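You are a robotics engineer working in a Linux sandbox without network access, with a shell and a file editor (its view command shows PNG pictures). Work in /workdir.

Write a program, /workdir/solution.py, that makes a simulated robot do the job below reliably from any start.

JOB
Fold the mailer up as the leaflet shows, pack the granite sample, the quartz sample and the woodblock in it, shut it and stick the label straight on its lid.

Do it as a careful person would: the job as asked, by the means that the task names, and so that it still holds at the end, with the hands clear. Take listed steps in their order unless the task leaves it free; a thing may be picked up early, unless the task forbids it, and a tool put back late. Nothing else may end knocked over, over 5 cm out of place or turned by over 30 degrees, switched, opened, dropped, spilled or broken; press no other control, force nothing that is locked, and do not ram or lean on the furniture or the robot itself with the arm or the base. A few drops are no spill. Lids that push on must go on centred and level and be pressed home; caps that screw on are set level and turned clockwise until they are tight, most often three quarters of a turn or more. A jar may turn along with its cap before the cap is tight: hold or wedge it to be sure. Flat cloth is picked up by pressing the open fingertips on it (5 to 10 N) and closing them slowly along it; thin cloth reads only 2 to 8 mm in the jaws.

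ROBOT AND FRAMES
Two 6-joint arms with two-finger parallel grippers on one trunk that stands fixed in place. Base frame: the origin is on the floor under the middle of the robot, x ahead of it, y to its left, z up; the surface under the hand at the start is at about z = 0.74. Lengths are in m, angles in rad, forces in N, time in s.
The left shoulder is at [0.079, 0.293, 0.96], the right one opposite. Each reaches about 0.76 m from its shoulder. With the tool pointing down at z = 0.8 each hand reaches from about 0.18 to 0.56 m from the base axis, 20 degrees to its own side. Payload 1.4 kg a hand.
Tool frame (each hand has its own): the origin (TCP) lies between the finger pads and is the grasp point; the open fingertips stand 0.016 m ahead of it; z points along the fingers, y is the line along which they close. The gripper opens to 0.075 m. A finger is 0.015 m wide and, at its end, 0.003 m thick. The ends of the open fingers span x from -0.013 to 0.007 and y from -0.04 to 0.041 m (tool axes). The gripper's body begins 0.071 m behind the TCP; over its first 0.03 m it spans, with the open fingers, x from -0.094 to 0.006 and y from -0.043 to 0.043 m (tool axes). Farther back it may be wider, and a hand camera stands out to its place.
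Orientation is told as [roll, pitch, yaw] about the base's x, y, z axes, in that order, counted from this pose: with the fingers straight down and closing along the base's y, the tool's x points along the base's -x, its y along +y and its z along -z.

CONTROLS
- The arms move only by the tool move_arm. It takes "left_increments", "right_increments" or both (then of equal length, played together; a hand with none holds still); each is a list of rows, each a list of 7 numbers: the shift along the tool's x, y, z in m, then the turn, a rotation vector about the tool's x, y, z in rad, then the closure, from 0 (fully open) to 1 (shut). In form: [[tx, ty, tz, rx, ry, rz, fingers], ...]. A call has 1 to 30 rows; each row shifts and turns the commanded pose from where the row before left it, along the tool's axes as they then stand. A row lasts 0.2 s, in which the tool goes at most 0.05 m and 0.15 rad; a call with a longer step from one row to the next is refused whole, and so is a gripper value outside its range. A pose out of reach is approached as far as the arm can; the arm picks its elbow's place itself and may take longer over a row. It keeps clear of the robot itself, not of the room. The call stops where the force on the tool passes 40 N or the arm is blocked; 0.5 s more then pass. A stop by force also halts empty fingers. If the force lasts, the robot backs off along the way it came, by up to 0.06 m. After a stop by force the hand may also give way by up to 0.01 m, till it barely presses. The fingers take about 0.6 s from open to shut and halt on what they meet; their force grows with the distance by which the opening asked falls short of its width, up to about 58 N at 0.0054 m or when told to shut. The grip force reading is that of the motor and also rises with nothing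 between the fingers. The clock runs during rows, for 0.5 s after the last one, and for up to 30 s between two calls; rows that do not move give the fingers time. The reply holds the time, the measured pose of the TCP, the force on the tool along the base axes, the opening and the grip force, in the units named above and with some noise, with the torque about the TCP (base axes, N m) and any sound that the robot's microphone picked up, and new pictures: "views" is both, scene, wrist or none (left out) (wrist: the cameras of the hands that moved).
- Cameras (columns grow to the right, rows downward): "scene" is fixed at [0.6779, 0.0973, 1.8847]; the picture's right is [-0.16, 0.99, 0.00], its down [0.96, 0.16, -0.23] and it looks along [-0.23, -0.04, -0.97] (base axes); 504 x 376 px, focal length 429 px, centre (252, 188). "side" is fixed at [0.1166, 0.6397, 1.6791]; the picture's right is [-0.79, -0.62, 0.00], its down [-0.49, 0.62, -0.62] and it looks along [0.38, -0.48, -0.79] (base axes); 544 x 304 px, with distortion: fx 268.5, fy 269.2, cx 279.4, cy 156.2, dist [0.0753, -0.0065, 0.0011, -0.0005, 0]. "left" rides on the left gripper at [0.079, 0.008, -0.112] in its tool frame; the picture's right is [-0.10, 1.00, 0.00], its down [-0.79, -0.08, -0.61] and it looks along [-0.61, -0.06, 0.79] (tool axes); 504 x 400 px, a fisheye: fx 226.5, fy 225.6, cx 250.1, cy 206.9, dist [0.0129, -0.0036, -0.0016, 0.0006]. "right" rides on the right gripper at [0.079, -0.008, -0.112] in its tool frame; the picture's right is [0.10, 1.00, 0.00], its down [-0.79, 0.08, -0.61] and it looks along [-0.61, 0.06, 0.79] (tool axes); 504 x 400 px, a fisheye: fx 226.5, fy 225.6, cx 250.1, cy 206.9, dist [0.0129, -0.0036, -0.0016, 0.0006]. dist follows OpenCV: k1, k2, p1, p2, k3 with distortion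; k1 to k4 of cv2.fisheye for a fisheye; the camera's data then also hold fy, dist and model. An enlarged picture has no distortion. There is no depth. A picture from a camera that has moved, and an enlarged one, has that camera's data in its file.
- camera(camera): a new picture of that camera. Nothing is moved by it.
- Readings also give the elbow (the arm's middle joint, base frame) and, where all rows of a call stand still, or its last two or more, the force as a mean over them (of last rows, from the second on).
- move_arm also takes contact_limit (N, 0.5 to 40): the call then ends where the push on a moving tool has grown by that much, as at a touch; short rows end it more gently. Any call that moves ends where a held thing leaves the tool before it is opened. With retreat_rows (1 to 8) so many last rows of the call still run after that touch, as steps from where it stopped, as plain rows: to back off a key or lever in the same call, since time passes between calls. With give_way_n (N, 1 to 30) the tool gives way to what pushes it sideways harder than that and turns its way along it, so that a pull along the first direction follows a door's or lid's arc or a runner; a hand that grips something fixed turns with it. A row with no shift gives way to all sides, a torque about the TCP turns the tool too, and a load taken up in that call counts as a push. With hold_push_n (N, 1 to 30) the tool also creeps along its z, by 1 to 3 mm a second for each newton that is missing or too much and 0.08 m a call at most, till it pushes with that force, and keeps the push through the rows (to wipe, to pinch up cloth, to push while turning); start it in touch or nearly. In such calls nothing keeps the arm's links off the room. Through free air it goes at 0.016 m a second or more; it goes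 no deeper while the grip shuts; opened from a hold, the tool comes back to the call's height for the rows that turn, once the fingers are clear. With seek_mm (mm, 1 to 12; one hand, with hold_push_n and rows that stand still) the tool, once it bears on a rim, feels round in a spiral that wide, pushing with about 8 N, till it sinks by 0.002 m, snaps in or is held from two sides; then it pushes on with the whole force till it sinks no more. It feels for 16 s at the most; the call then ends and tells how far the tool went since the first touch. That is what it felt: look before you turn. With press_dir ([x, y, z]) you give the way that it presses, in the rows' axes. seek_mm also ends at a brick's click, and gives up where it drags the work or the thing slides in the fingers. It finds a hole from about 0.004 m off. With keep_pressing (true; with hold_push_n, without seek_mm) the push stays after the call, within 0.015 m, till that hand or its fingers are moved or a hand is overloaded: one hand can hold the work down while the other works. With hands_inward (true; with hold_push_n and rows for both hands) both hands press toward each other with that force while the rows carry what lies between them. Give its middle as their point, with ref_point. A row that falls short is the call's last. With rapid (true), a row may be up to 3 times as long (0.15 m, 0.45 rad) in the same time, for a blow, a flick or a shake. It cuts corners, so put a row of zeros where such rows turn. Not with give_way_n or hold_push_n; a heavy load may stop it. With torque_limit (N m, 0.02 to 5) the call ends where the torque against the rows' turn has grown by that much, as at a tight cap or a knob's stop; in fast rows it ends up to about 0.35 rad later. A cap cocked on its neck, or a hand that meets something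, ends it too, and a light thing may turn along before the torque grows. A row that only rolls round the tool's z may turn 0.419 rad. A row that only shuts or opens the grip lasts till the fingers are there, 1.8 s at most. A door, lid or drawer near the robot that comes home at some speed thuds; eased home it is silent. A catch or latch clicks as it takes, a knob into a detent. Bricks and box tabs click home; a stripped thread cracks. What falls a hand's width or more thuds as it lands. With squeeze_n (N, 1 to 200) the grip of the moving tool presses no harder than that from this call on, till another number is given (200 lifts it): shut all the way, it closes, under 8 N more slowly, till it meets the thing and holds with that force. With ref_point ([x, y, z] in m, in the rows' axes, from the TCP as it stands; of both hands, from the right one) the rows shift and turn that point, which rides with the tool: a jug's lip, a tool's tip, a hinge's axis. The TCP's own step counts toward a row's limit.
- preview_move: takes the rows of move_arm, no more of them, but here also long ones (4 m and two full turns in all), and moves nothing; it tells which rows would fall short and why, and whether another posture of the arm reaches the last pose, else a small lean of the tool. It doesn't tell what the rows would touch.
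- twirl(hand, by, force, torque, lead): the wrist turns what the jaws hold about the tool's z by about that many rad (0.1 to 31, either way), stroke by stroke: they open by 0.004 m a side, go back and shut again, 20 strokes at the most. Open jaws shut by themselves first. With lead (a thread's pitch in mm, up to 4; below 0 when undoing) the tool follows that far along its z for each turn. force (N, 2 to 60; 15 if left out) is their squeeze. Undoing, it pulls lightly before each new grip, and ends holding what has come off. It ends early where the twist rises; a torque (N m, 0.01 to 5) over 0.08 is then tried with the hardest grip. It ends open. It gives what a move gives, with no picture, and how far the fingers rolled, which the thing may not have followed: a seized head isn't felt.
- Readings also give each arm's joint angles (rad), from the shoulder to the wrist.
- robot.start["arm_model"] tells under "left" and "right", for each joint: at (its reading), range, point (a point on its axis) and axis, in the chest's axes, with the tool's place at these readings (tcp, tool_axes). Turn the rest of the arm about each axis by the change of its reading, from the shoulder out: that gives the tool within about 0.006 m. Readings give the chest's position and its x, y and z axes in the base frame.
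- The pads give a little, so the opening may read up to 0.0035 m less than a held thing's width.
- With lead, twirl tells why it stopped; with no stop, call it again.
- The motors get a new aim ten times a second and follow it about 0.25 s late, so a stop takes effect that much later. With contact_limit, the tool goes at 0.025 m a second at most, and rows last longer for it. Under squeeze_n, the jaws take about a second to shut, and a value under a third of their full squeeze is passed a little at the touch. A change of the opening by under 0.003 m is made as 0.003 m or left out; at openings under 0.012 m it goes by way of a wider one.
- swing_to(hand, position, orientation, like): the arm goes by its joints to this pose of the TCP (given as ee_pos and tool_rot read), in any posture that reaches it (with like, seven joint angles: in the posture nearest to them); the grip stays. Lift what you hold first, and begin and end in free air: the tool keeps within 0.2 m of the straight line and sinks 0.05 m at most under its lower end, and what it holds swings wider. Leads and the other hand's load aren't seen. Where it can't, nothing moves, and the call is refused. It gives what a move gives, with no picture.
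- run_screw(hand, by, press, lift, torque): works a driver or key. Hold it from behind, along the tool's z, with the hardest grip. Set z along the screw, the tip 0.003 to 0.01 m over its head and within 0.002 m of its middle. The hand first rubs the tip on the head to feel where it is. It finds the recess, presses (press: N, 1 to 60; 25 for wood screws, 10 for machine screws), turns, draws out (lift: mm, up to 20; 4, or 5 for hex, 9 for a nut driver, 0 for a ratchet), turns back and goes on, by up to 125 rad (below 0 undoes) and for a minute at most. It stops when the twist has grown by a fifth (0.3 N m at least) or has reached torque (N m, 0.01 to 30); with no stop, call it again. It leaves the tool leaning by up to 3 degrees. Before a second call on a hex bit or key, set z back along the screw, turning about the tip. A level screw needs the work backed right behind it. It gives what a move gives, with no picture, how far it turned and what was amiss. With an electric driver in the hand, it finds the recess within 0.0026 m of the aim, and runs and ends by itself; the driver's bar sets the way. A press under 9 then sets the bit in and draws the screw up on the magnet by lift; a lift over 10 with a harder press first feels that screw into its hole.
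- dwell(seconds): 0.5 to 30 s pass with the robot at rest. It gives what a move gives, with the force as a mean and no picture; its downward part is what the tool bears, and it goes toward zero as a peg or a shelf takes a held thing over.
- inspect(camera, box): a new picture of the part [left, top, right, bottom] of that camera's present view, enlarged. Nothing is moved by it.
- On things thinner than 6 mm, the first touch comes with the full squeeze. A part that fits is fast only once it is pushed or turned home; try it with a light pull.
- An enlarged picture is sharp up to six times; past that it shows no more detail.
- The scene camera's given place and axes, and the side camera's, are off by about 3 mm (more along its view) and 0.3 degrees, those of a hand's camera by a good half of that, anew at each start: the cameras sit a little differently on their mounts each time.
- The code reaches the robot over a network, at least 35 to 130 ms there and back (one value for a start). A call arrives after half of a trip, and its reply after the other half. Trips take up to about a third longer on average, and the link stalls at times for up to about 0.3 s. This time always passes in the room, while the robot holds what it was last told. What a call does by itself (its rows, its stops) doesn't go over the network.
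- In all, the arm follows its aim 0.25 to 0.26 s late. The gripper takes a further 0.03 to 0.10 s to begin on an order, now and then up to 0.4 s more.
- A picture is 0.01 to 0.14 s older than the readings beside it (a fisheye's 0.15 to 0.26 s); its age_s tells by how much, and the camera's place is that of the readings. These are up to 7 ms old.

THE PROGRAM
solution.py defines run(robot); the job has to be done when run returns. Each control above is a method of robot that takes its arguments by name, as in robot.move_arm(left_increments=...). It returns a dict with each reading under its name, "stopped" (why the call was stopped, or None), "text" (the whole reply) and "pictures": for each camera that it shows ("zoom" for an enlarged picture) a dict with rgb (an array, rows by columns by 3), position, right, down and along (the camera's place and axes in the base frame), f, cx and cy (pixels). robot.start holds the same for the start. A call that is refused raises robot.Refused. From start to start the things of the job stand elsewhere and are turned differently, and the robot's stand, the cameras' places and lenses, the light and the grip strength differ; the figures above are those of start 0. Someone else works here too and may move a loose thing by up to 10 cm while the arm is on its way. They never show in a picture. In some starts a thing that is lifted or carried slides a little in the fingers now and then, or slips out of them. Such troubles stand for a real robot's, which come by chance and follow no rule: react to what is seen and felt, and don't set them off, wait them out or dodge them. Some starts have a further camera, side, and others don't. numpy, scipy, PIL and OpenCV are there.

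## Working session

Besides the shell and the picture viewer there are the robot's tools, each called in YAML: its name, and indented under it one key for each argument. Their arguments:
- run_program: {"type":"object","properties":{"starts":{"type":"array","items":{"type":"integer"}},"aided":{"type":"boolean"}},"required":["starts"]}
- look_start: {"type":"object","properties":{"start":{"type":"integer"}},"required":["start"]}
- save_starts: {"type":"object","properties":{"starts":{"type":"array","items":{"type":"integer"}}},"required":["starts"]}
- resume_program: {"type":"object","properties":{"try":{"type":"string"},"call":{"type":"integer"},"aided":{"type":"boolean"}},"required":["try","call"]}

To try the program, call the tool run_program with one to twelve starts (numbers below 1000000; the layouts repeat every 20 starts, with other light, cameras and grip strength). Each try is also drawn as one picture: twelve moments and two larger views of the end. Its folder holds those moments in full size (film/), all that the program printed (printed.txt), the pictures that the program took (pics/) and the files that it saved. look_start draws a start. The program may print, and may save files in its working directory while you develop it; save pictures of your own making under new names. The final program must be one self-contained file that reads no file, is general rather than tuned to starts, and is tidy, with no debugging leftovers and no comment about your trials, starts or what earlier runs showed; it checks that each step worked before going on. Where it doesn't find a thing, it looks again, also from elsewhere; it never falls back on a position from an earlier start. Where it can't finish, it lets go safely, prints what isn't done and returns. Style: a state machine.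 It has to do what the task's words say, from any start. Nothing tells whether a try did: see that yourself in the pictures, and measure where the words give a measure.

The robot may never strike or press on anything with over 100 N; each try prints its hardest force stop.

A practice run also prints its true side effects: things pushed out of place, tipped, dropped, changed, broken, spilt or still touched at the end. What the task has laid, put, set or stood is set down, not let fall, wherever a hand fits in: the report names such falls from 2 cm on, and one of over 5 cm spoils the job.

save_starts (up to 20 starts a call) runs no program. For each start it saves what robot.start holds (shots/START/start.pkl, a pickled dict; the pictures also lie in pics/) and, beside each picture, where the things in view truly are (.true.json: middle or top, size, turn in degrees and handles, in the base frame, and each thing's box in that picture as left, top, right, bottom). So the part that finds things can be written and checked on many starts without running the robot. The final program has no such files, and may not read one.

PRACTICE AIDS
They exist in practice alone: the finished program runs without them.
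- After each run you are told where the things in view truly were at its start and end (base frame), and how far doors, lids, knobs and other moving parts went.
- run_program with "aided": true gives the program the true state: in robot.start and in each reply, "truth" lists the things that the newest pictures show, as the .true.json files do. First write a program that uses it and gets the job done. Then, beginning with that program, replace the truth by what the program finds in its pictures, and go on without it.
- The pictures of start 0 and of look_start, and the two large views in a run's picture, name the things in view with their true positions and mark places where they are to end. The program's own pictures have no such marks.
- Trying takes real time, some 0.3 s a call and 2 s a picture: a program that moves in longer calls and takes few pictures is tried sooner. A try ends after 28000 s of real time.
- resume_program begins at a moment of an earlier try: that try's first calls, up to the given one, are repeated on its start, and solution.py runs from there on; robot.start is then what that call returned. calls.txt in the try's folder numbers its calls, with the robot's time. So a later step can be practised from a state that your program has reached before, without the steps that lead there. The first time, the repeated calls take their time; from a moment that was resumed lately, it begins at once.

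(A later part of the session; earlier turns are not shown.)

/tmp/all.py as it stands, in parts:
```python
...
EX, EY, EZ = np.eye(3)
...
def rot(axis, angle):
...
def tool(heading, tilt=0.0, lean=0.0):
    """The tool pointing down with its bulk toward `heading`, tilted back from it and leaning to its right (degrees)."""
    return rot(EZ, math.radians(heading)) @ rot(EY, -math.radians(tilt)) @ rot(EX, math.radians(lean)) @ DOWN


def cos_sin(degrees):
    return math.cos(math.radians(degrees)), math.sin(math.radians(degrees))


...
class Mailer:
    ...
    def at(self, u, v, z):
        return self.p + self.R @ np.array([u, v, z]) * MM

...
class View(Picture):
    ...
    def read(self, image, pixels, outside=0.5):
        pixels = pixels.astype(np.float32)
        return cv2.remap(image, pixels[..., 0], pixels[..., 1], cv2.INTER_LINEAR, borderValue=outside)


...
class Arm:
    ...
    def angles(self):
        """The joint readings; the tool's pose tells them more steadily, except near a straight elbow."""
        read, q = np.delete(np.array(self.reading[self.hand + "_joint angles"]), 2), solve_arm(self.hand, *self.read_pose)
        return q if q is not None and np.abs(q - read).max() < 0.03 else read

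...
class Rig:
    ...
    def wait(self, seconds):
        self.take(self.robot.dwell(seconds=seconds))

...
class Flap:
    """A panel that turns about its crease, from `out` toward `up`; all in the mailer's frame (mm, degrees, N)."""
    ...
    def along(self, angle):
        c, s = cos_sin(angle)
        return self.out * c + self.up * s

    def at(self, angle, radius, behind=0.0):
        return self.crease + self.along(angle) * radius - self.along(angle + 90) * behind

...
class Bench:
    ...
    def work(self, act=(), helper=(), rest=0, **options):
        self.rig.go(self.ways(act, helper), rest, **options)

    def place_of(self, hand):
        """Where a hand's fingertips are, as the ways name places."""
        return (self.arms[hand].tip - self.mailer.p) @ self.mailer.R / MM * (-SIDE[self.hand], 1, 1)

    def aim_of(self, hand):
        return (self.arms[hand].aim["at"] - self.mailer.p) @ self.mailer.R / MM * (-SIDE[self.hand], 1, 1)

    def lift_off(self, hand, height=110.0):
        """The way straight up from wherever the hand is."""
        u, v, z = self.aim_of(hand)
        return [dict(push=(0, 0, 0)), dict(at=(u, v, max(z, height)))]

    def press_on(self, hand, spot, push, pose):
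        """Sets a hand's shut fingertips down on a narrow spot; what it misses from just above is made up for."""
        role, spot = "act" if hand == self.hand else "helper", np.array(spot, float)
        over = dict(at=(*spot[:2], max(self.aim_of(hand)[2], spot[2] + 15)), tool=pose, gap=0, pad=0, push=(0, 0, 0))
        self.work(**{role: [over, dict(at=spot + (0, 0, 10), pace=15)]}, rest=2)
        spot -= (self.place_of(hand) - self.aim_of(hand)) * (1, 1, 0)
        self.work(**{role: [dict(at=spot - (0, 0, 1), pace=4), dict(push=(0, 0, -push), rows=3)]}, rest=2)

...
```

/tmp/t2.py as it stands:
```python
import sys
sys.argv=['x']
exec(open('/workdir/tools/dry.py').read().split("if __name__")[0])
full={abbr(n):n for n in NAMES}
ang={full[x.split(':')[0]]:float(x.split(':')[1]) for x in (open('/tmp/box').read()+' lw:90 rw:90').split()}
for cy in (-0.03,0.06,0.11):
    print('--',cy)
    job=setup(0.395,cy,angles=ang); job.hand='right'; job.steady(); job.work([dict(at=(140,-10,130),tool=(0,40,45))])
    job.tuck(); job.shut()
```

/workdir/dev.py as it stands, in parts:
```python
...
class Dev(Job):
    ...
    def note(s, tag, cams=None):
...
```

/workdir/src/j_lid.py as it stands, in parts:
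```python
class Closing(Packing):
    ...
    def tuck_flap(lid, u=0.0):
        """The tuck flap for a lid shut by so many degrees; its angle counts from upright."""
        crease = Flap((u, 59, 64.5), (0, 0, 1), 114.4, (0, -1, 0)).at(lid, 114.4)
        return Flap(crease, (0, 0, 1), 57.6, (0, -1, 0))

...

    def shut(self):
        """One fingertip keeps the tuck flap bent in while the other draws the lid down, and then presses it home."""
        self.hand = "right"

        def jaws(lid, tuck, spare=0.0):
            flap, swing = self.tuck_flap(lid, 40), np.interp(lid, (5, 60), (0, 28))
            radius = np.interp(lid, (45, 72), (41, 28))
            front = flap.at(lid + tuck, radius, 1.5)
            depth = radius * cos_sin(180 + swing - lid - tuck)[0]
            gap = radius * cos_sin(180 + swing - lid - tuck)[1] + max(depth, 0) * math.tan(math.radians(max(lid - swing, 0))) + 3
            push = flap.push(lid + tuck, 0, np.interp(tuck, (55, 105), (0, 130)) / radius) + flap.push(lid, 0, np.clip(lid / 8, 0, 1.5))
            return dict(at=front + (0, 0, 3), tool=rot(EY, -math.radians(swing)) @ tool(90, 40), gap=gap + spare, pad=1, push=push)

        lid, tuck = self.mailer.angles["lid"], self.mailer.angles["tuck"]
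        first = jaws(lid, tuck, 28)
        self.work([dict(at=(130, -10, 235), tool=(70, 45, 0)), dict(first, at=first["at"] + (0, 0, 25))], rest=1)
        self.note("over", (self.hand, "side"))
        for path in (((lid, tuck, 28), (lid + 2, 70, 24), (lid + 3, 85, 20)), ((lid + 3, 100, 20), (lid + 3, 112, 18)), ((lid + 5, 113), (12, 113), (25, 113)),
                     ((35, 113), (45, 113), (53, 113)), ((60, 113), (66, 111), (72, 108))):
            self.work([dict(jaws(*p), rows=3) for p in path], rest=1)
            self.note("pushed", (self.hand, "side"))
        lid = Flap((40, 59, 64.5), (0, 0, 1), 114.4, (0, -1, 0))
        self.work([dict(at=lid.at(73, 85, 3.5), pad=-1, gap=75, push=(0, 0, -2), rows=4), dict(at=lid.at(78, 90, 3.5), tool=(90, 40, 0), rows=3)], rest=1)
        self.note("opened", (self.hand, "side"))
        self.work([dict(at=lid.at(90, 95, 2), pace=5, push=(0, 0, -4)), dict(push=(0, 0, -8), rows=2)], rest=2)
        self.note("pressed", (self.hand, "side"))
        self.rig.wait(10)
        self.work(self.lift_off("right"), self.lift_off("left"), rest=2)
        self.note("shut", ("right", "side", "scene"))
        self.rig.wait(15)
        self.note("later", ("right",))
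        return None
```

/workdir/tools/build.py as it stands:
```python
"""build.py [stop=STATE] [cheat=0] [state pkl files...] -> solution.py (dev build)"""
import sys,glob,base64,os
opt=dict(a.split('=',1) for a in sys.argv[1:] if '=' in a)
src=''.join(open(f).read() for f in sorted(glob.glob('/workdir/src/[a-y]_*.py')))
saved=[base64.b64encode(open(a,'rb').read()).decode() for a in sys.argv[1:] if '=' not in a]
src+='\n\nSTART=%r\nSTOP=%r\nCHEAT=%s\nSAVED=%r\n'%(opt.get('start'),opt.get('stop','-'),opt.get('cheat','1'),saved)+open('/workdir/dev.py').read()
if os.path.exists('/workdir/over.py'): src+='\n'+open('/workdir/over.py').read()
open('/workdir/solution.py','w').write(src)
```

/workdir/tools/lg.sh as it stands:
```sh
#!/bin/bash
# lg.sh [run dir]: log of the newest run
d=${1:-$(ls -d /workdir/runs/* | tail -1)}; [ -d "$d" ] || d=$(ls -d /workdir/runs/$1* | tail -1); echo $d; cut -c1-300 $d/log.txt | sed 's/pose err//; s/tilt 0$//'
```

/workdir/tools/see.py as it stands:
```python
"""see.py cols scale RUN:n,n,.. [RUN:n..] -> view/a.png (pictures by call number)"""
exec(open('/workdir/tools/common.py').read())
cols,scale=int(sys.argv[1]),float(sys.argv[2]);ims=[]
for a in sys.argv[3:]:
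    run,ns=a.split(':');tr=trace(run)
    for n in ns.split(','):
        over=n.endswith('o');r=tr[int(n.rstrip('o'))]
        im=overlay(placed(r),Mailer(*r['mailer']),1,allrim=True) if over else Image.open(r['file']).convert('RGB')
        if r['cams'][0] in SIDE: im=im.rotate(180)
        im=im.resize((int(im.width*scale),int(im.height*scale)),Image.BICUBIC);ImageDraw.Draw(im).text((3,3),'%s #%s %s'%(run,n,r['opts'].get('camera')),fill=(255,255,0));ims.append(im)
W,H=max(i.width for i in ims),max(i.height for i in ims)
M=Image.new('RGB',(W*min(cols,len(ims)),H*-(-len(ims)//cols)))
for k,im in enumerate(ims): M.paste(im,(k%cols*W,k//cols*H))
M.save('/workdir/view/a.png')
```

```bash
cd /workdir && tools/lg.sh | sed 's/lfe=90 lbe=90 lo=90 lt=89 li=9. //; s/ l \[-99 -17  68\]//'
```

```text
/workdir/runs/041_start2
== tuck #361 t614
gripped #363 t621 r [ 46  59 211] d[ 1  0 -8] F[ 0 -1  0] w2.1/56 d[ 1 -7  1] F[  1   1 -20] w0.0/44 | fron=90 back=89 lid=1 lfe=90 lo=90 lt=89 li=91 lw=91 rw=96 lbe=90 |  [0.6 1.2 1.5] 0.5 
cranked #366 t626 r [ 46  62 190] d[1 0 0] F[ 0  3 -1] w2.1/57 d[ 2 -6  1] F[  0   1 -19] w0.0/44 | fron=90 lid=-6 tuck=71 lw=91 rw=96 |  [0.6 0.2 1.5] -0.5 
cranked #369 t628 r [ 46  80 173] d[1 0 5] F[ 0  3 -1] w2.1/57 d[ 2 -6  1] F[ -1   0 -19] w0.0/44 | fron=90 lid=-12 tuck=96 lw=91 rw=96 |  [ 0.5 -1.8  1.5] -1.5 
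tuck bent #372 t632 r [ 91  16 228] d[ 0 -1 -2] F[0 0 0] w30.0/0 d[ 2 -6  0] F[  2   1 -19] w0.0/44 | fron=90 tuck=49 lw=91 rw=96 |  [ 0.5 -1.8  1.5] -1.5 
  look #374 right n=143 lid -2/-0 tuck 54/49 lt 86/89 li 94/90 rw 90/96  [1.1 2.  1.6] 0.1 
== shut #375 t633
over #377 t637 r [ 40  29 235] d[-2  0  0] F[-1  2 -1] w62.1/0 l [-100  -18   68] d[ 2 -6  1] F[  0   1 -19] w0.0/44 | fron=90 tuck=49 lw=91 rw=96 |  [1.1 2.  1.6] 0.1 
pushed #380 t640 r [ 40  12 185] d[ 0 -1  1] F[-1 -1 -3] w65.2/0 l [-100  -18   68] d[ 2 -6  0] F[  1   2 -18] w0.0/44 | fron=90 lid=10 tuck=71 lw=91 rw=96 back=91 |  [1.1 2.  1.6] 0.1 
pushed #383 t642 r [ 40  15 166] d[ 0 -1  8] F[ 0  2 -6] w59.5/1 l [-100  -18   68] d[ 2 -5  1] F[  0   0 -18] w0.0/44 | fron=90 lid=9 tuck=96 lfe=90 lo=90 lt=89 li=90 lw=91 rt=81 rw=96 |  [1.1 2.  1.6] 0.1 
pushed #386 t645 r [ 40 -18 142] d[-1 11  8] F[ 0  0 -3] w40.9/1 l [-100  -18   68] d[ 2 -6  0] F[  1   1 -20] w0.0/44 | fron=90 lid=14 tuck=117 lfe=90 lo=90 lt=89 li=90 lw=91 rt=81 rw=96 |  [1.1 2.  1.6] 0.1 
pushed #389 t648 r [ 40 -43 101] d[-2 24 20] F[ 0 -1 -4] w41.4/1 l [-100  -18   68] d[ 2 -6  0] F[  1   1 -19] w0.0/44 | lid=28 tuck=130 lfe=90 lo=90 lt=89 li=90 lw=91 rt=81 ri=98 rw=96 |  [1.1 2.  1.6] 0.1 
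pushed #392 t651 r [ 40 -51  75] d[-3 34 28] F[ 0  3 -4] w38.4/1 l [-100  -18   68] d[ 2 -6  0] F[  1   1 -19] w0.0/44 | lid=35 tuck=141 lfe=90 lo=90 lt=89 li=90 lw=91 rt=81 ri=98 rw=96 |  [1.1 2.  1.6] 0.1 
opened #395 t653 r [ 40 -28  87] d[ 3 44 36] F[ -6   2 -10] w75.0/0 l [-100  -18   68] d[ 2 -6  1] F[  1   1 -19] w0.0/43 | lid=33 tuck=78 lfe=90 lo=90 lt=89 li=90 lw=91 rt=81 ri=98 rw=96 |  [0.1 3.  1.6] 1.1 
   TEXT #397 stops so far: 1
   TEXT #397 stopped in row 9 (right hand): the arm was blocked (hand on something outside); the commanded pose is now the measured one
TROUBLE a move was stopped on its way
failed #398 t656 r [ 37  35 120] d[ 0 -5 -6] F[ -4  -1 -14] w75.0/0 | lid=26 tuck=79 lfe=90 lo=90 lt=89 li=90 lw=91 rt=81 ri=98 rw=96 |  [0.1 3.  1.6] 1.1 
```

```bash
cd /workdir && python tools/see.py 4 0.8 041_start2:380,381,383,384,386,387,389,390,392,393,395,396
```

```text
(no output)
```

View /workdir/view/a.png

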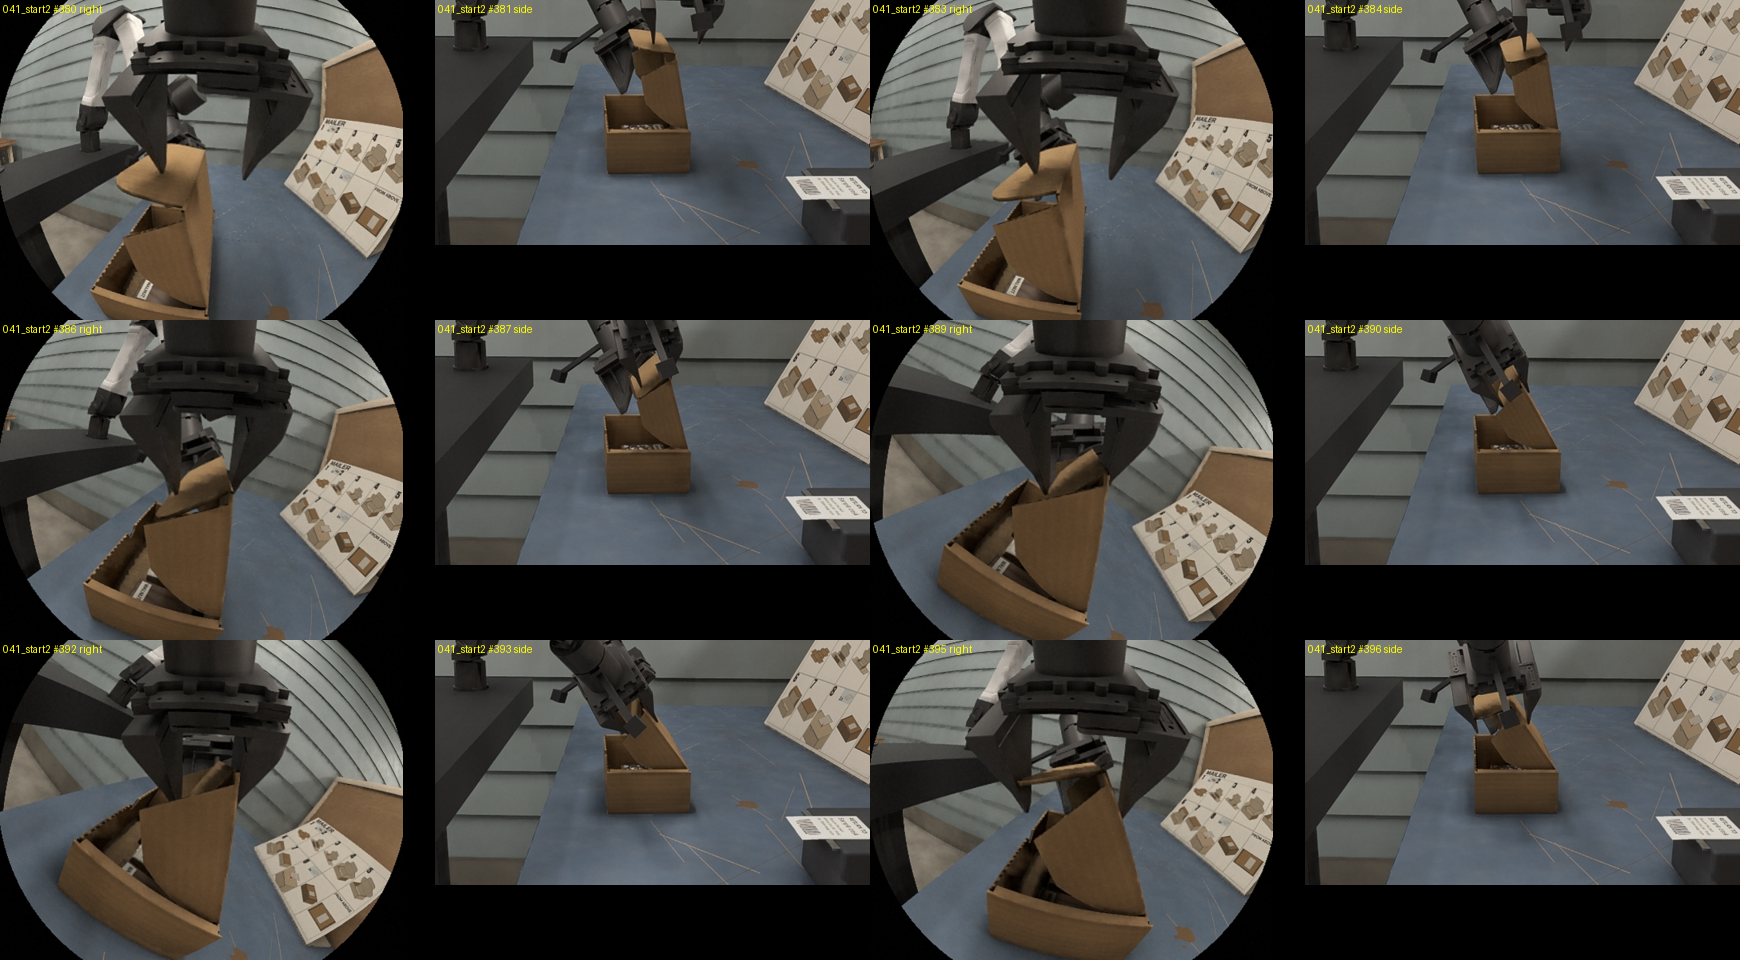

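```bash
cd /workdir && python - <<'E'
s=open('src/j_lid.py').read()
i=s.index("    def shut(self):")
s=s[:i]+'''    def shut(self):
        """One fingertip keeps the tuck flap bent in while the other draws the lid down, and then presses it home."""
        self.hand = "right"
        cover = Flap((40, 59, 64.5), (0, 0, 1), 114.4, (0, -1, 0))

        def jaws(lid, tuck, spare=0.0, closing=0.0):
            flap, swing = self.tuck_flap(lid, 40), np.interp(lid, (5, 60), (-4, 28))
            radius = np.interp(lid, (10, 50, 70), (45, 42, 32))
            depth, aside = radius * np.array(cos_sin(180 + swing - lid - tuck))
            gap = aside + max(depth, 0) * math.tan(math.radians(max(lid - swing, 0))) + 3
            push = flap.push(lid + tuck, 0, np.interp(tuck, (50, 95), (0, 3))) + cover.push(lid, 0, closing)
            return dict(at=flap.at(lid + tuck, radius, 1.5) + (0, 0, 3), tool=rot(EY, -math.radians(swing)) @ tool(90, 42),
                        gap=min(gap + spare, 75), pad=1, push=push, rows=3)

        lid, tuck = self.mailer.angles["lid"], self.mailer.angles["tuck"]
        first = jaws(lid, tuck, 26)
        self.work([dict(at=(130, -10, 235), tool=(70, 45, 0)), dict(first, at=first["at"] + (0, 0, 25))], rest=1)
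        self.note("over", (self.hand, "side"))
        self.work([first, jaws(lid + 3, 70, 22, -0.5), jaws(lid + 5, 85, 20, -0.7), jaws(lid + 5, 100, 18, -0.7), jaws(lid + 5, 114, 16, -0.3)], rest=1)
        self.note("pushed", (self.hand, "side"))
        closing = 2.2
        for lid in (lid + 9, 17, 26, 35, 44, 52, 59, 65, 70):
            self.work([jaws(lid, 112, 0, closing)], rest=1)
            self.note("pushed %d %.1f" % (lid, closing), (self.hand, "side") if lid in (35, 59, 70) else None)
            closing = np.clip(closing + 0.12 * (self.aim_of(self.hand) - self.place_of(self.hand)) @ cover.along(lid + 70), 1, 6)
        self.work([dict(at=cover.at(72, 82, 4.5), pad=-1, gap=75, push=(0, -0.5, -2.5), rows=4),
                   dict(at=cover.at(78, 90, 4.5), tool=(90, 42, 0), rows=3)], rest=1)
        self.note("opened", (self.hand, "side"))
        self.work([dict(at=cover.at(90, 95, 3), pace=5, push=(0, 0, -4)), dict(push=(0, 0, -8), rows=2)], rest=2)
        self.note("pressed", (self.hand, "side"))
        self.rig.wait(10)
        self.work(self.lift_off("right", 130), self.lift_off("left", 130), rest=2)
        self.note("shut", ("right", "side", "scene"))
        self.rig.wait(15)
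        self.note("later", ("right",))
        return None
'''
open('src/j_lid.py','w').write(s)
E
python tools/build.py runs/039_start2/state_361_tuck.pkl && python /tmp/t2.py | grep -v tuck:1
```

```text
-- -0.03
   press_on:839<steady:1291 r n=8 l:lo=-2@2 l:lt=-2@2 l:lfe=2@2 l:li=1@2
   shut:1364 r n=16 r:tuck=-2@2
   shut:1368 r n=4 r:lid=-2@0 r:tuck=-7@2
   shut:1368 r n=4 r:tuck=-13@2
   shut:1368 r n=4 r:tuck=-14@0
   shut:1368 r n=4 r:tuck=-6@0
   shut:1371 r n=10 r:fron=1@0
   shut:1377 r n=8 l:lfe=2@0 l:lo=-2@0 l:lt=-2@0 l:li=1@0
-- 0.06
   press_on:839<steady:1291 r n=8 l:lo=-2@2 l:lt=-2@2 l:lfe=2@2 l:li=1@2
   shut:1364 r n=16 r:tuck=-2@2
   shut:1368 r n=4 r:lid=-2@0 r:tuck=-7@2
   shut:1368 r n=4 r:tuck=-13@2
   shut:1368 r n=4 r:tuck=-14@0
   shut:1368 r n=4 r:tuck=-6@0
   shut:1371 r n=10 r:fron=1@0
   shut:1377 r n=8 l:lfe=2@0 l:lo=-2@0 l:lt=-2@0 l:li=1@0
-- 0.11
   press_on:839<steady:1291 r n=8 l:lo=-2@2 l:lt=-2@2 l:lfe=2@2 l:li=1@2
   shut:1364 r n=16 r:tuck=-2@2
   shut:1368 r n=4 r:lid=-2@0 r:tuck=-7@2
   shut:1368 r n=4 r:tuck=-13@2
   shut:1368 r n=4 r:tuck=-14@0
   shut:1368 r n=4 r:tuck=-6@0
   shut:1371 r n=10 r:fron=1@0
   shut:1377 r n=8 l:lfe=2@0 l:lo=-2@0 l:lt=-2@0 l:li=1@0
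```

resume_program:
  try: "039_start2"
  call: 361
  aided: true

```text
start 2: the program ran to its end; ended at 692 s after 56 calls; force stops 0; side effects: none; picture: runs/042_start2/film.png
truly, at the start (base frame, m): mailer middle [0.415, 0.061, 0.741], turned -70.0 degrees; granite sample middle [0.54, 0.474, 0.749], turned 45.0 degrees; mailer inside top [0.418, 0.063, 0.743], turned -70.0 degrees; quartz sample middle [0.612, 0.324, 0.749], turned 15.0 degrees; woodblock middle [0.342, -0.261, 0.749], turned -23.0 degrees; label middle [0.596, -0.253, 0.815], turned -88.0 degrees; mailer right front ear middle [0.373, -0.088, 0.741], turned to -0.0 degrees (shut 90.0, open 0.0); mailer front wall middle [0.33, 0.031, 0.741], turned to 0.0 degrees (shut 90.0, open 0.0); mailer right outer wall middle [0.46, -0.066, 0.741], turned to -0.0 degrees (shut 90.0, open 0.0); mailer right wall top middle [0.472, -0.099, 0.741], turned to 0.0 degrees (shut 90.0, open 0.0); mailer right inner wall middle [0.484, -0.131, 0.741], turned to 0.0 degrees (shut 90.0, open 0.0); mailer right back ear middle [0.541, -0.027, 0.741], turned to 0.0 degrees (shut 90.0, open 0.0); mailer left front ear middle [0.288, 0.15, 0.741], turned to -0.0 degrees (shut 90.0, open 0.0); mailer back wall middle [0.5, 0.092, 0.741], turned to -0.0 degrees (shut 90.0, open 0.0); mailer left inner wall middle [0.345, 0.253, 0.741], turned to 0.0 degrees (shut 90.0, open 0.0); mailer left outer wall middle [0.369, 0.188, 0.741], turned to -0.0 degrees (shut 90.0, open 0.0)
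truly, at the end (base frame, m): mailer middle [0.4, 0.06, 0.741], turned -88.0 degrees; granite sample middle [0.403, 0.107, 0.752], turned 94.0 degrees; quartz sample middle [0.411, 0.056, 0.752], turned -89.0 degrees; woodblock middle [0.407, 0.004, 0.752], turned -93.0 degrees; label middle [0.596, -0.253, 0.815], turned -88.0 degrees; mailer left wall top middle [0.396, 0.16, 0.804], turned to 94.9 degrees (shut 90.0, open 0.0); mailer left lid wing middle [0.392, 0.151, 0.799], turned to 90.9 degrees (shut 90.0, open 0.0); mailer tuck flap middle [0.345, 0.058, 0.809], turned to 102.0 degrees (shut 90.0, open 0.0); mailer left front ear middle [0.363, 0.159, 0.772], turned to 89.5 degrees (shut 90.0, open 0.0); mailer left outer wall middle [0.396, 0.163, 0.773], turned to 89.6 degrees (shut 90.0, open 0.0); mailer right lid wing middle [0.398, -0.03, 0.799], turned to 94.8 degrees (shut 90.0, open 0.0); mailer lid middle [0.402, 0.06, 0.821], turned to 72.5 degrees (shut 90.0, open 0.0); mailer left inner wall middle [0.396, 0.156, 0.773], turned to 84.4 degrees (shut 90.0, open 0.0); mailer right wall top middle [0.403, -0.04, 0.805], turned to 81.0 degrees (shut 90.0, open 0.0); mailer front wall middle [0.34, 0.058, 0.773], turned to 89.4 degrees (shut 90.0, open 0.0); mailer right inner wall middle [0.403, -0.037, 0.775], turned to 98.3 degrees (shut 90.0, open 0.0)
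truly, parts that move: mailer right front ear turns from 90 (shut) to 0 (open) degrees: -0 at the start, -0 to -0 on the way, -0 at the end; mailer front wall turns from 90 (shut) to 0 (open) degrees: 0 at the start, 0 to 89.6 on the way, 89.4 at the end; mailer right outer wall turns from 90 (shut) to 0 (open) degrees: -0 at the start, -0 to 89.6 on the way, 89.6 at the end; mailer right wall top turns from 90 (shut) to 0 (open) degrees: 0 at the start, 0 to 81 on the way, 81 at the end; mailer right inner wall turns from 90 (shut) to 0 (open) degrees: 0 at the start, 0 to 98.3 on the way, 98.3 at the end; mailer right back ear turns from 90 (shut) to 0 (open) degrees: 0 at the start, 0 to 0 on the way, 0 at the end; mailer left front ear turns from 90 (shut) to 0 (open) degrees: -0 at the start, -0 to 90 on the way, 89.5 at the end; mailer back wall turns from 90 (shut) to 0 (open) degrees: -0 at the start, -0 to 89.2 on the way, 89.2 at the end
```

```bash
cd /workdir && tools/lg.sh | sed 's/lfe=90 lbe=90 lo=90 lt=89 li=9. //; s/ l \[-100  -18   68\]//' | tail -n +8
```

```text
== shut #375 t633
over #377 t638 r [ 40  26 238] d[ 1 -2 -5] F[ 0 -2 -2] w64.2/0 d[ 2 -6  1] F[  0   1 -19] w0.0/44 | fron=90 tuck=48 lw=91 rw=96 |  [0.7 2.2 1.6] -0.0 
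pushed #380 t642 r [ 40   8 161] d[2 4 0] F[-1  2 -4] w60.6/0 d[ 2 -6  0] F[  1   2 -18] w0.0/44 | fron=90 lid=5 tuck=116 lw=91 rw=96 rt=81 |  [0.7 2.2 1.6] -0.0 
pushed 9 2.2 #383 t643 r [ 40   1 158] d[ 1 -1 -3] F[ 1 -1 -3] w46.2/2 d[ 2 -5  1] F[  1   0 -19] w0.0/44 | fron=90 lid=8 tuck=115 lfe=90 lo=90 lt=89 li=90 lw=91 rt=81 rw=95 |  [0.7 2.2 1.6] -0.0 
pushed 17 2.1 #385 t645 r [ 40 -10 150] d[ 1  2 -1] F[ 0 -1 -3] w46.0/1 d[ 2 -6  0] F[  1   1 -20] w0.0/44 | fron=90 lid=12 tuck=116 lfe=90 lo=90 lt=89 li=90 lw=91 rt=81 rw=95 |  [0.7 2.2 1.6] -0.0 
pushed 26 2.4 #387 t646 r [ 40 -22 139] d[1 8 3] F[ 0 -2 -4] w46.0/1 d[ 2 -6  0] F[  1   1 -19] w0.0/44 | fron=90 lid=17 tuck=118 lfe=90 lo=90 lt=89 li=90 lw=91 rt=81 rw=95 |  [0.7 2.2 1.6] -0.0 
pushed 35 3.4 #389 t648 r [ 40 -31 126] d[0 5 4] F[ 0  1 -5] w46.2/2 d[ 2 -6  0] F[  1   1 -19] w0.0/44 | fron=90 lid=26 tuck=118 lfe=90 lo=90 lt=89 li=90 lw=91 rt=81 rw=95 |  [0.7 2.2 1.6] -0.0 
pushed 44 4.1 #392 t649 r [ 40 -39 112] d[1 3 4] F[ 0  1 -5] w46.2/2 d[ 3 -6  1] F[  0   1 -21] w0.0/43 | lid=36 tuck=118 lfe=90 lo=90 lt=89 li=90 lw=91 rt=81 ri=98 rw=95 |  [0.7 2.2 1.6] -0.0 
pushed 52 4.7 #394 t651 r [ 40 -44  99] d[ 2 -4 -2] F[ 1  0 -5] w46.4/3 d[ 2 -6  0] F[  0   0 -18] w0.0/43 | lid=53 tuck=110 lfe=90 lo=90 lt=89 li=90 lw=91 rt=81 ri=98 rw=95 |  [0.7 2.2 1.6] -0.0 
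   TEXT #395 stopped in row 4 (right hand): the held thing left the tool; the commanded pose is now the measured one
pushed 59 4.1 #397 t654 r [ 40 -46  90] d[ 1 -4 -2] F[ 0  2 -2] w42.6/3 d[  6 -10  -3] F[ -2   2 -18] w0.0/44 | lid=59 tuck=110 lfe=90 lo=90 lt=93 li=86 lw=97 rt=81 ri=98 rw=95 |  [1.5 0.1 1.6] 1.0 
pushed 65 3.6 #400 t655 r [ 40 -48  81] d[ 0 -7 -5] F[ 0  3 -4] w42.4/3 d[ 5 -9 -3] F[ -3   0 -16] w0.0/44 | fron=90 lid=68 tuck=105 lfe=90 lo=90 lt=93 li=86 lw=101 rt=81 rw=95 |  [1.5 0.1 1.6] 1.0 
pushed 70 2.7 #402 t657 r [ 40 -49  75] d[ 0 -6 -3] F[-1  3 -4] w42.4/2 d[  6 -10  -3] F[ -5   1 -16] w0.0/44 | fron=90 lid=73 tuck=104 lfe=90 lo=90 lt=93 li=86 lw=105 rt=81 rw=95 |  [ 2.5 -0.9  1.6] 1.0 
opened #405 t660 r [ 40 -28  88] d[ 1 11  3] F[ 0 -3 -3] w75.0/0 d[ 5 -9 -3] F[ -3   0 -15] w0.0/44 | fron=90 lid=74 tuck=102 lfe=90 lo=90 lt=94 li=85 lw=106 rt=81 rw=95 |  [1.5 0.1 1.6] 1.0 
pressed #408 t662 r [ 40 -36  68] d[-6 27 18] F[  0  -2 -11] w75.0/1 d[  5 -10  -4] F[ -3   0 -15] w0.0/43 | fron=90 lid=75 tuck=101 lfe=90 lo=90 lt=95 li=84 lw=108 rt=81 rw=95 |  [1.5 0.1 1.6] 1.0 
shut #412 t675 r [ 40 -36 130] d[ 1  0 -3] F[0 0 1] w75.0/0 | fron=89 lid=72 tuck=102 lfe=90 lo=90 lt=95 li=84 lw=91 rt=81 rw=95 |  [2.5 0.1 1.6] 2.0 
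later #416 t691 r [ 40 -36 130] d[ 1  0 -2] F[0 0 0] w75.0/0 | fron=89 lid=72 tuck=102 lfe=90 lo=90 lt=95 li=84 lw=91 rt=81 rw=95 |  [2.5 0.1 1.6] 2.0 
```

```bash
cd /workdir && python tools/see.py 3 1 042_start2:394,397,398,402,405,408,409,412,413
```

```text
(no output)
```

View /workdir/view/a.png

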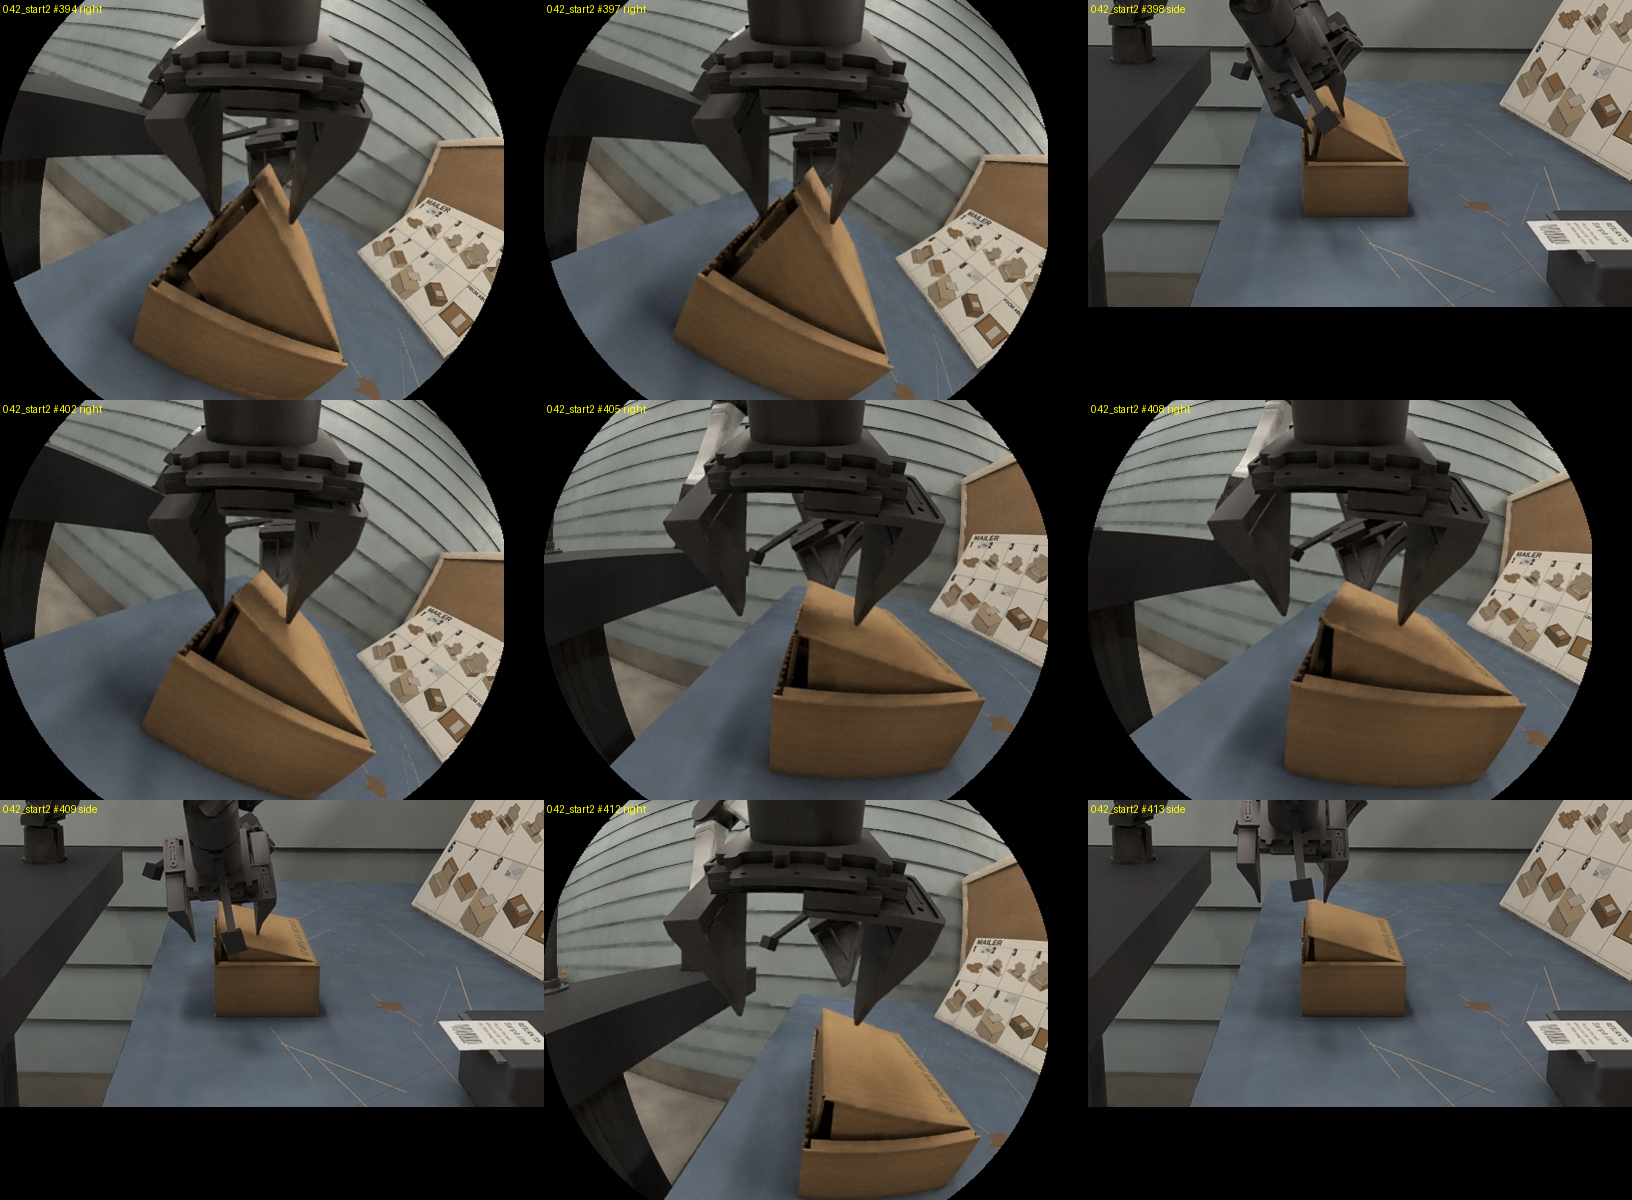

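```bash
cd /workdir && python - <<'E'
s=open('src/j_lid.py').read()
s=s.replace('''self.work([dict(at=(130, -10, 235), tool=(70, 45, 0)), dict(first, at=first["at"] + (0, 0, 25))], rest=1)''',
'''self.work([dict(at=(130, -10, 235), tool=(70, 45, 0)), dict(first, at=first["at"] + (0, 0, 25))],
                  self.lift_off("left", 100) + [dict(at=(-170, -30, 130))], rest=1)''')
s=s.replace("self.work([jaws(lid, 112, 0, closing)], rest=1)","self.work([jaws(lid, np.interp(lid, (35, 52, 62, 72), (112, 117, 117, 109)), 0, closing)], rest=1)")
s=s.replace("closing + 0.12 *","closing + 0.09 *").replace("closing = 2.2","closing = 2.6")
s=s.replace('''self.work(self.lift_off("right", 130), self.lift_off("left", 130), rest=2)''','''self.work(self.lift_off("right", 130), rest=2)''')
s=s.replace('''        self.rig.wait(10)
        self.work(self.lift_off("right", 130), rest=2)''','''        self.work(self.lift_off("right", 100), rest=2)
        self.note("at once", ("right",))
        self.press_on("right", (0, -42, 69), 10, (40, 20, 0))
        self.note("pressed", (self.hand, "side"))
        self.rig.wait(10)
        self.work(self.lift_off("right", 130), rest=2)''')
open('src/j_lid.py','w').write(s)
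E
python tools/build.py runs/039_start2/state_361_tuck.pkl && python /tmp/t2.py | grep -v "tuck:1\|r:tuck"
```

```text
-- -0.03
   press_on:839<steady:1291 r n=8 l:lo=-2@2 l:lt=-2@2 l:lfe=2@2 l:li=1@2
   shut:1362 r n=16 l:lfe=2@0 l:lo=-2@0 l:lt=-2@0 l:li=1@0
   shut:1372 r n=10 r:fron=1@0
-- 0.06
   press_on:839<steady:1291 r n=8 l:lo=-2@2 l:lt=-2@2 l:lfe=2@2 l:li=1@2
   shut:1362 r n=17 l:lfe=2@0 l:lo=-2@0 l:lt=-2@0 l:li=1@0
   shut:1372 r n=10 r:fron=1@0
-- 0.11
   press_on:839<steady:1291 r n=8 l:lo=-2@2 l:lt=-2@2 l:lfe=2@2 l:li=1@2
   shut:1362 r n=19 l:lfe=2@0 l:lo=-2@0 l:lt=-2@0 l:li=1@0
   shut:1372 r n=10 r:fron=1@0
```

resume_program:
  try: "039_start2"
  call: 361
  aided: true

```text
start 2: the program ran to its end; ended at 665 s after 49 calls; force stops 0; side effects: sample box lid is still touched; sample box flap is still touched; picture: runs/043_start2/film.png
truly, at the start (base frame, m): mailer middle [0.415, 0.061, 0.741], turned -70.0 degrees; granite sample middle [0.54, 0.474, 0.749], turned 45.0 degrees; mailer inside top [0.418, 0.063, 0.743], turned -70.0 degrees; quartz sample middle [0.612, 0.324, 0.749], turned 15.0 degrees; woodblock middle [0.342, -0.261, 0.749], turned -23.0 degrees; label middle [0.596, -0.253, 0.815], turned -88.0 degrees; mailer right front ear middle [0.373, -0.088, 0.741], turned to -0.0 degrees (shut 90.0, open 0.0); mailer front wall middle [0.33, 0.031, 0.741], turned to 0.0 degrees (shut 90.0, open 0.0); mailer right outer wall middle [0.46, -0.066, 0.741], turned to -0.0 degrees (shut 90.0, open 0.0); mailer right wall top middle [0.472, -0.099, 0.741], turned to 0.0 degrees (shut 90.0, open 0.0); mailer right inner wall middle [0.484, -0.131, 0.741], turned to 0.0 degrees (shut 90.0, open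 0.0); mailer right back ear middle [0.541, -0.027, 0.741], turned to 0.0 degrees (shut 90.0, open 0.0); mailer left front ear middle [0.288, 0.15, 0.741], turned to -0.0 degrees (shut 90.0, open 0.0); mailer back wall middle [0.5, 0.092, 0.741], turned to -0.0 degrees (shut 90.0, open 0.0); mailer left inner wall middle [0.345, 0.253, 0.741], turned to 0.0 degrees (shut 90.0, open 0.0); mailer left outer wall middle [0.369, 0.188, 0.741], turned to -0.0 degrees (shut 90.0, open 0.0)
truly, at the end (base frame, m): mailer middle [0.393, 0.064, 0.741], turned -90.0 degrees; granite sample middle [0.398, 0.113, 0.752], turned 92.0 degrees; mailer inside top [0.397, 0.065, 0.743], turned -90.0 degrees; quartz sample middle [0.406, 0.06, 0.752], turned -90.0 degrees; woodblock middle [0.401, 0.007, 0.752], turned -94.0 degrees; label middle [0.596, -0.253, 0.815], turned -88.0 degrees; mailer right lid wing middle [0.4, -0.025, 0.838], turned to 95.4 degrees (shut 90.0, open 0.0); mailer tuck flap middle [0.363, 0.064, 0.88], turned to 93.6 degrees (shut 90.0, open 0.0); mailer lid middle [0.418, 0.065, 0.851], turned to 35.3 degrees (shut 90.0, open 0.0); mailer right wall top middle [0.393, -0.036, 0.805], turned to 81.1 degrees (shut 90.0, open 0.0); mailer right inner wall middle [0.393, -0.032, 0.775], turned to 98.2 degrees (shut 90.0, open 0.0); mailer right outer wall middle [0.393, -0.039, 0.773], turned to 89.6 degrees (shut 90.0, open 0.0); mailer left lid wing middle [0.398, 0.156, 0.838], turned to 90.6 degrees (shut 90.0, open 0.0); mailer front wall middle [0.333, 0.064, 0.773], turned to 89.4 degrees (shut 90.0, open 0.0); mailer left wall top middle [0.392, 0.165, 0.805], turned to 88.3 degrees (shut 90.0, open 0.0); mailer back wall middle [0.452, 0.065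, 0.773], turned to 90.1 degrees (shut 90.0, open 0.0)
truly, parts that move: mailer right front ear turns from 90 (shut) to 0 (open) degrees: -0 at the start, -0 to -0 on the way, -0 at the end; mailer front wall turns from 90 (shut) to 0 (open) degrees: 0 at the start, 0 to 89.6 on the way, 89.4 at the end; mailer right outer wall turns from 90 (shut) to 0 (open) degrees: -0 at the start, -0 to 89.6 on the way, 89.6 at the end; mailer right wall top turns from 90 (shut) to 0 (open) degrees: 0 at the start, 0 to 81.1 on the way, 81.1 at the end; mailer right inner wall turns from 90 (shut) to 0 (open) degrees: 0 at the start, 0 to 98.3 on the way, 98.2 at the end; mailer right back ear turns from 90 (shut) to 0 (open) degrees: 0 at the start, 0 to 89.5 on the way, 89.5 at the end; mailer left front ear turns from 90 (shut) to 0 (open) degrees: -0 at the start, -0 to 90 on the way, 89.5 at the end; mailer back wall turns from 90 (shut) to 0 (open) degrees: -0 at the start, -0 to 91.2 on the way, 90.1 at the end
FAILED in shut a move was stopped on its way
```

```bash
cd /workdir && tools/lg.sh | sed 's/lfe=90 lbe=90 lo=90 lt=89 li=9. //; s/lfe=90 lo=90 lt=89 li=90//' | tail -n +8
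```

```text
== shut #375 t633
over #377 t638 r [ 40  25 238] d[ 3 -1 -7] F[-1  1  0] w65.2/0 | tuck=48 lw=91 rt=81 rw=96 |  [1.2 1.4 1.6] 1.1 
pushed #380 t642 r [ 40   8 161] d[1 2 0] F[ 0  2 -3] w59.7/0 | back=91 lid=2 tuck=115 lfe=90 lo=90 lt=89 li=91 lw=91 rt=81 rw=96 |  [1.2 1.4 1.6] 1.1 
pushed 9 2.6 #383 t644 r [ 40   1 158] d[ 2 -3 -8] F[ 0 -1 -1] w43.7/3 | lid=10 tuck=120 lfe=90 lo=90 lt=89 lw=91 ro=90 rt=81 ri=98 rw=95 |  [1.2 1.4 1.6] 1.1 
pushed 17 2.5 #385 t646 r [ 40 -10 150] d[ 2  2 -6] F[ 1 -1 -2] w44.3/3 | lid=14 tuck=120 lfe=90 lo=90 lt=89 lw=91 ro=90 rt=81 ri=98 rw=95 |  [1.2 1.4 1.6] 1.1 
pushed 26 2.6 #387 t647 r [ 40 -22 139] d[1 6 0] F[ 0 -1 -5] w44.1/2 | lid=19 tuck=121 lfe=90 lo=90 lt=89 lw=91 ro=90 rt=81 ri=98 rw=95 |  [1.2 1.4 1.6] 1.1 
pushed 35 3.2 #389 t649 r [ 40 -31 126] d[1 8 4] F[ 0  0 -5] w44.8/2 | fron=90 lid=25 tuck=122 lfe=90 lt=89 lw=91 ro=90 rt=81 ri=98 rw=95 |  [1.2 1.4 1.6] 1.1 
pushed 44 4.0 #392 t650 r [ 40 -37 111] d[2 6 4] F[-2  1 -5] w44.8/3 | fron=90 back=91 lid=34 tuck=123 lt=89 lw=91 ro=90 rt=81 ri=98 rw=95 |  [1.2 1.4 1.6] 1.1 
pushed 52 4.6 #394 t652 r [ 40 -40  98] d[1 5 5] F[ 1  1 -5] w44.8/2 | fron=90 back=91 lid=43 tuck=125 lt=89 lw=91 ro=90 rt=81 ri=98 rw=95 |  [1.2 1.4 1.6] 1.1 
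   TEXT #395 stopped in row 4 (right hand): the held thing left the tool; the commanded pose is now the measured one
pushed 59 5.2 #397 t656 r [ 40 -43  89] d[ 0  1 -1] F[ 2 -3 -3] w40.7/4 | fron=90 back=91 lid=57 tuck=123 lt=89 lw=91 ro=90 rt=81 ri=98 rw=95 |  [2.2 1.3 1.6] 1.1 
pushed 65 5.2 #400 t657 r [ 40 -46  81] d[ 2 -3 -6] F[ 2  0 -4] w40.7/3 | fron=90 back=91 lid=69 tuck=118 lt=88 lw=91 ro=90 rt=81 ri=98 rw=95 |  [1.2 1.4 1.6] 1.1 
pushed 70 4.6 #402 t659 r [ 40 -50  75] d[ 2 -3 -5] F[ 1  2 -4] w41.6/3 | fron=90 back=91 lid=73 tuck=115 lt=88 lw=91 ro=90 rt=81 ri=98 rw=95 |  [1.2 1.4 1.6] 1.1 
opened #405 t661 r [ 40 -28  88] d[ 3 38 30] F[ -6   0 -10] w75.0/1 | fron=89 back=90 lid=34 tuck=91 lt=88 lw=91 ro=90 rt=81 ri=98 rw=95 |  [ 2.9 11.3  1.6] 5.1 
   TEXT #407 stops so far: 1
   TEXT #407 stopped in row 9 (right hand): the arm was blocked (hand on something outside); the commanded pose is now the measured one
TROUBLE a move was stopped on its way
failed #408 t664 r [ 30  26 115] d[ 1 -4 -5] F[ -3   0 -14] w75.0/0 | fron=89 back=90 lid=35 tuck=94 lt=88 lw=91 ro=90 rt=81 ri=98 rw=95 |  [7.4 5.  1.6] 4.1 
```

```bash
cd /workdir && python tools/see.py 3 1 043_start2:397,400,402,403,405,406
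```

```text
(no output)
```

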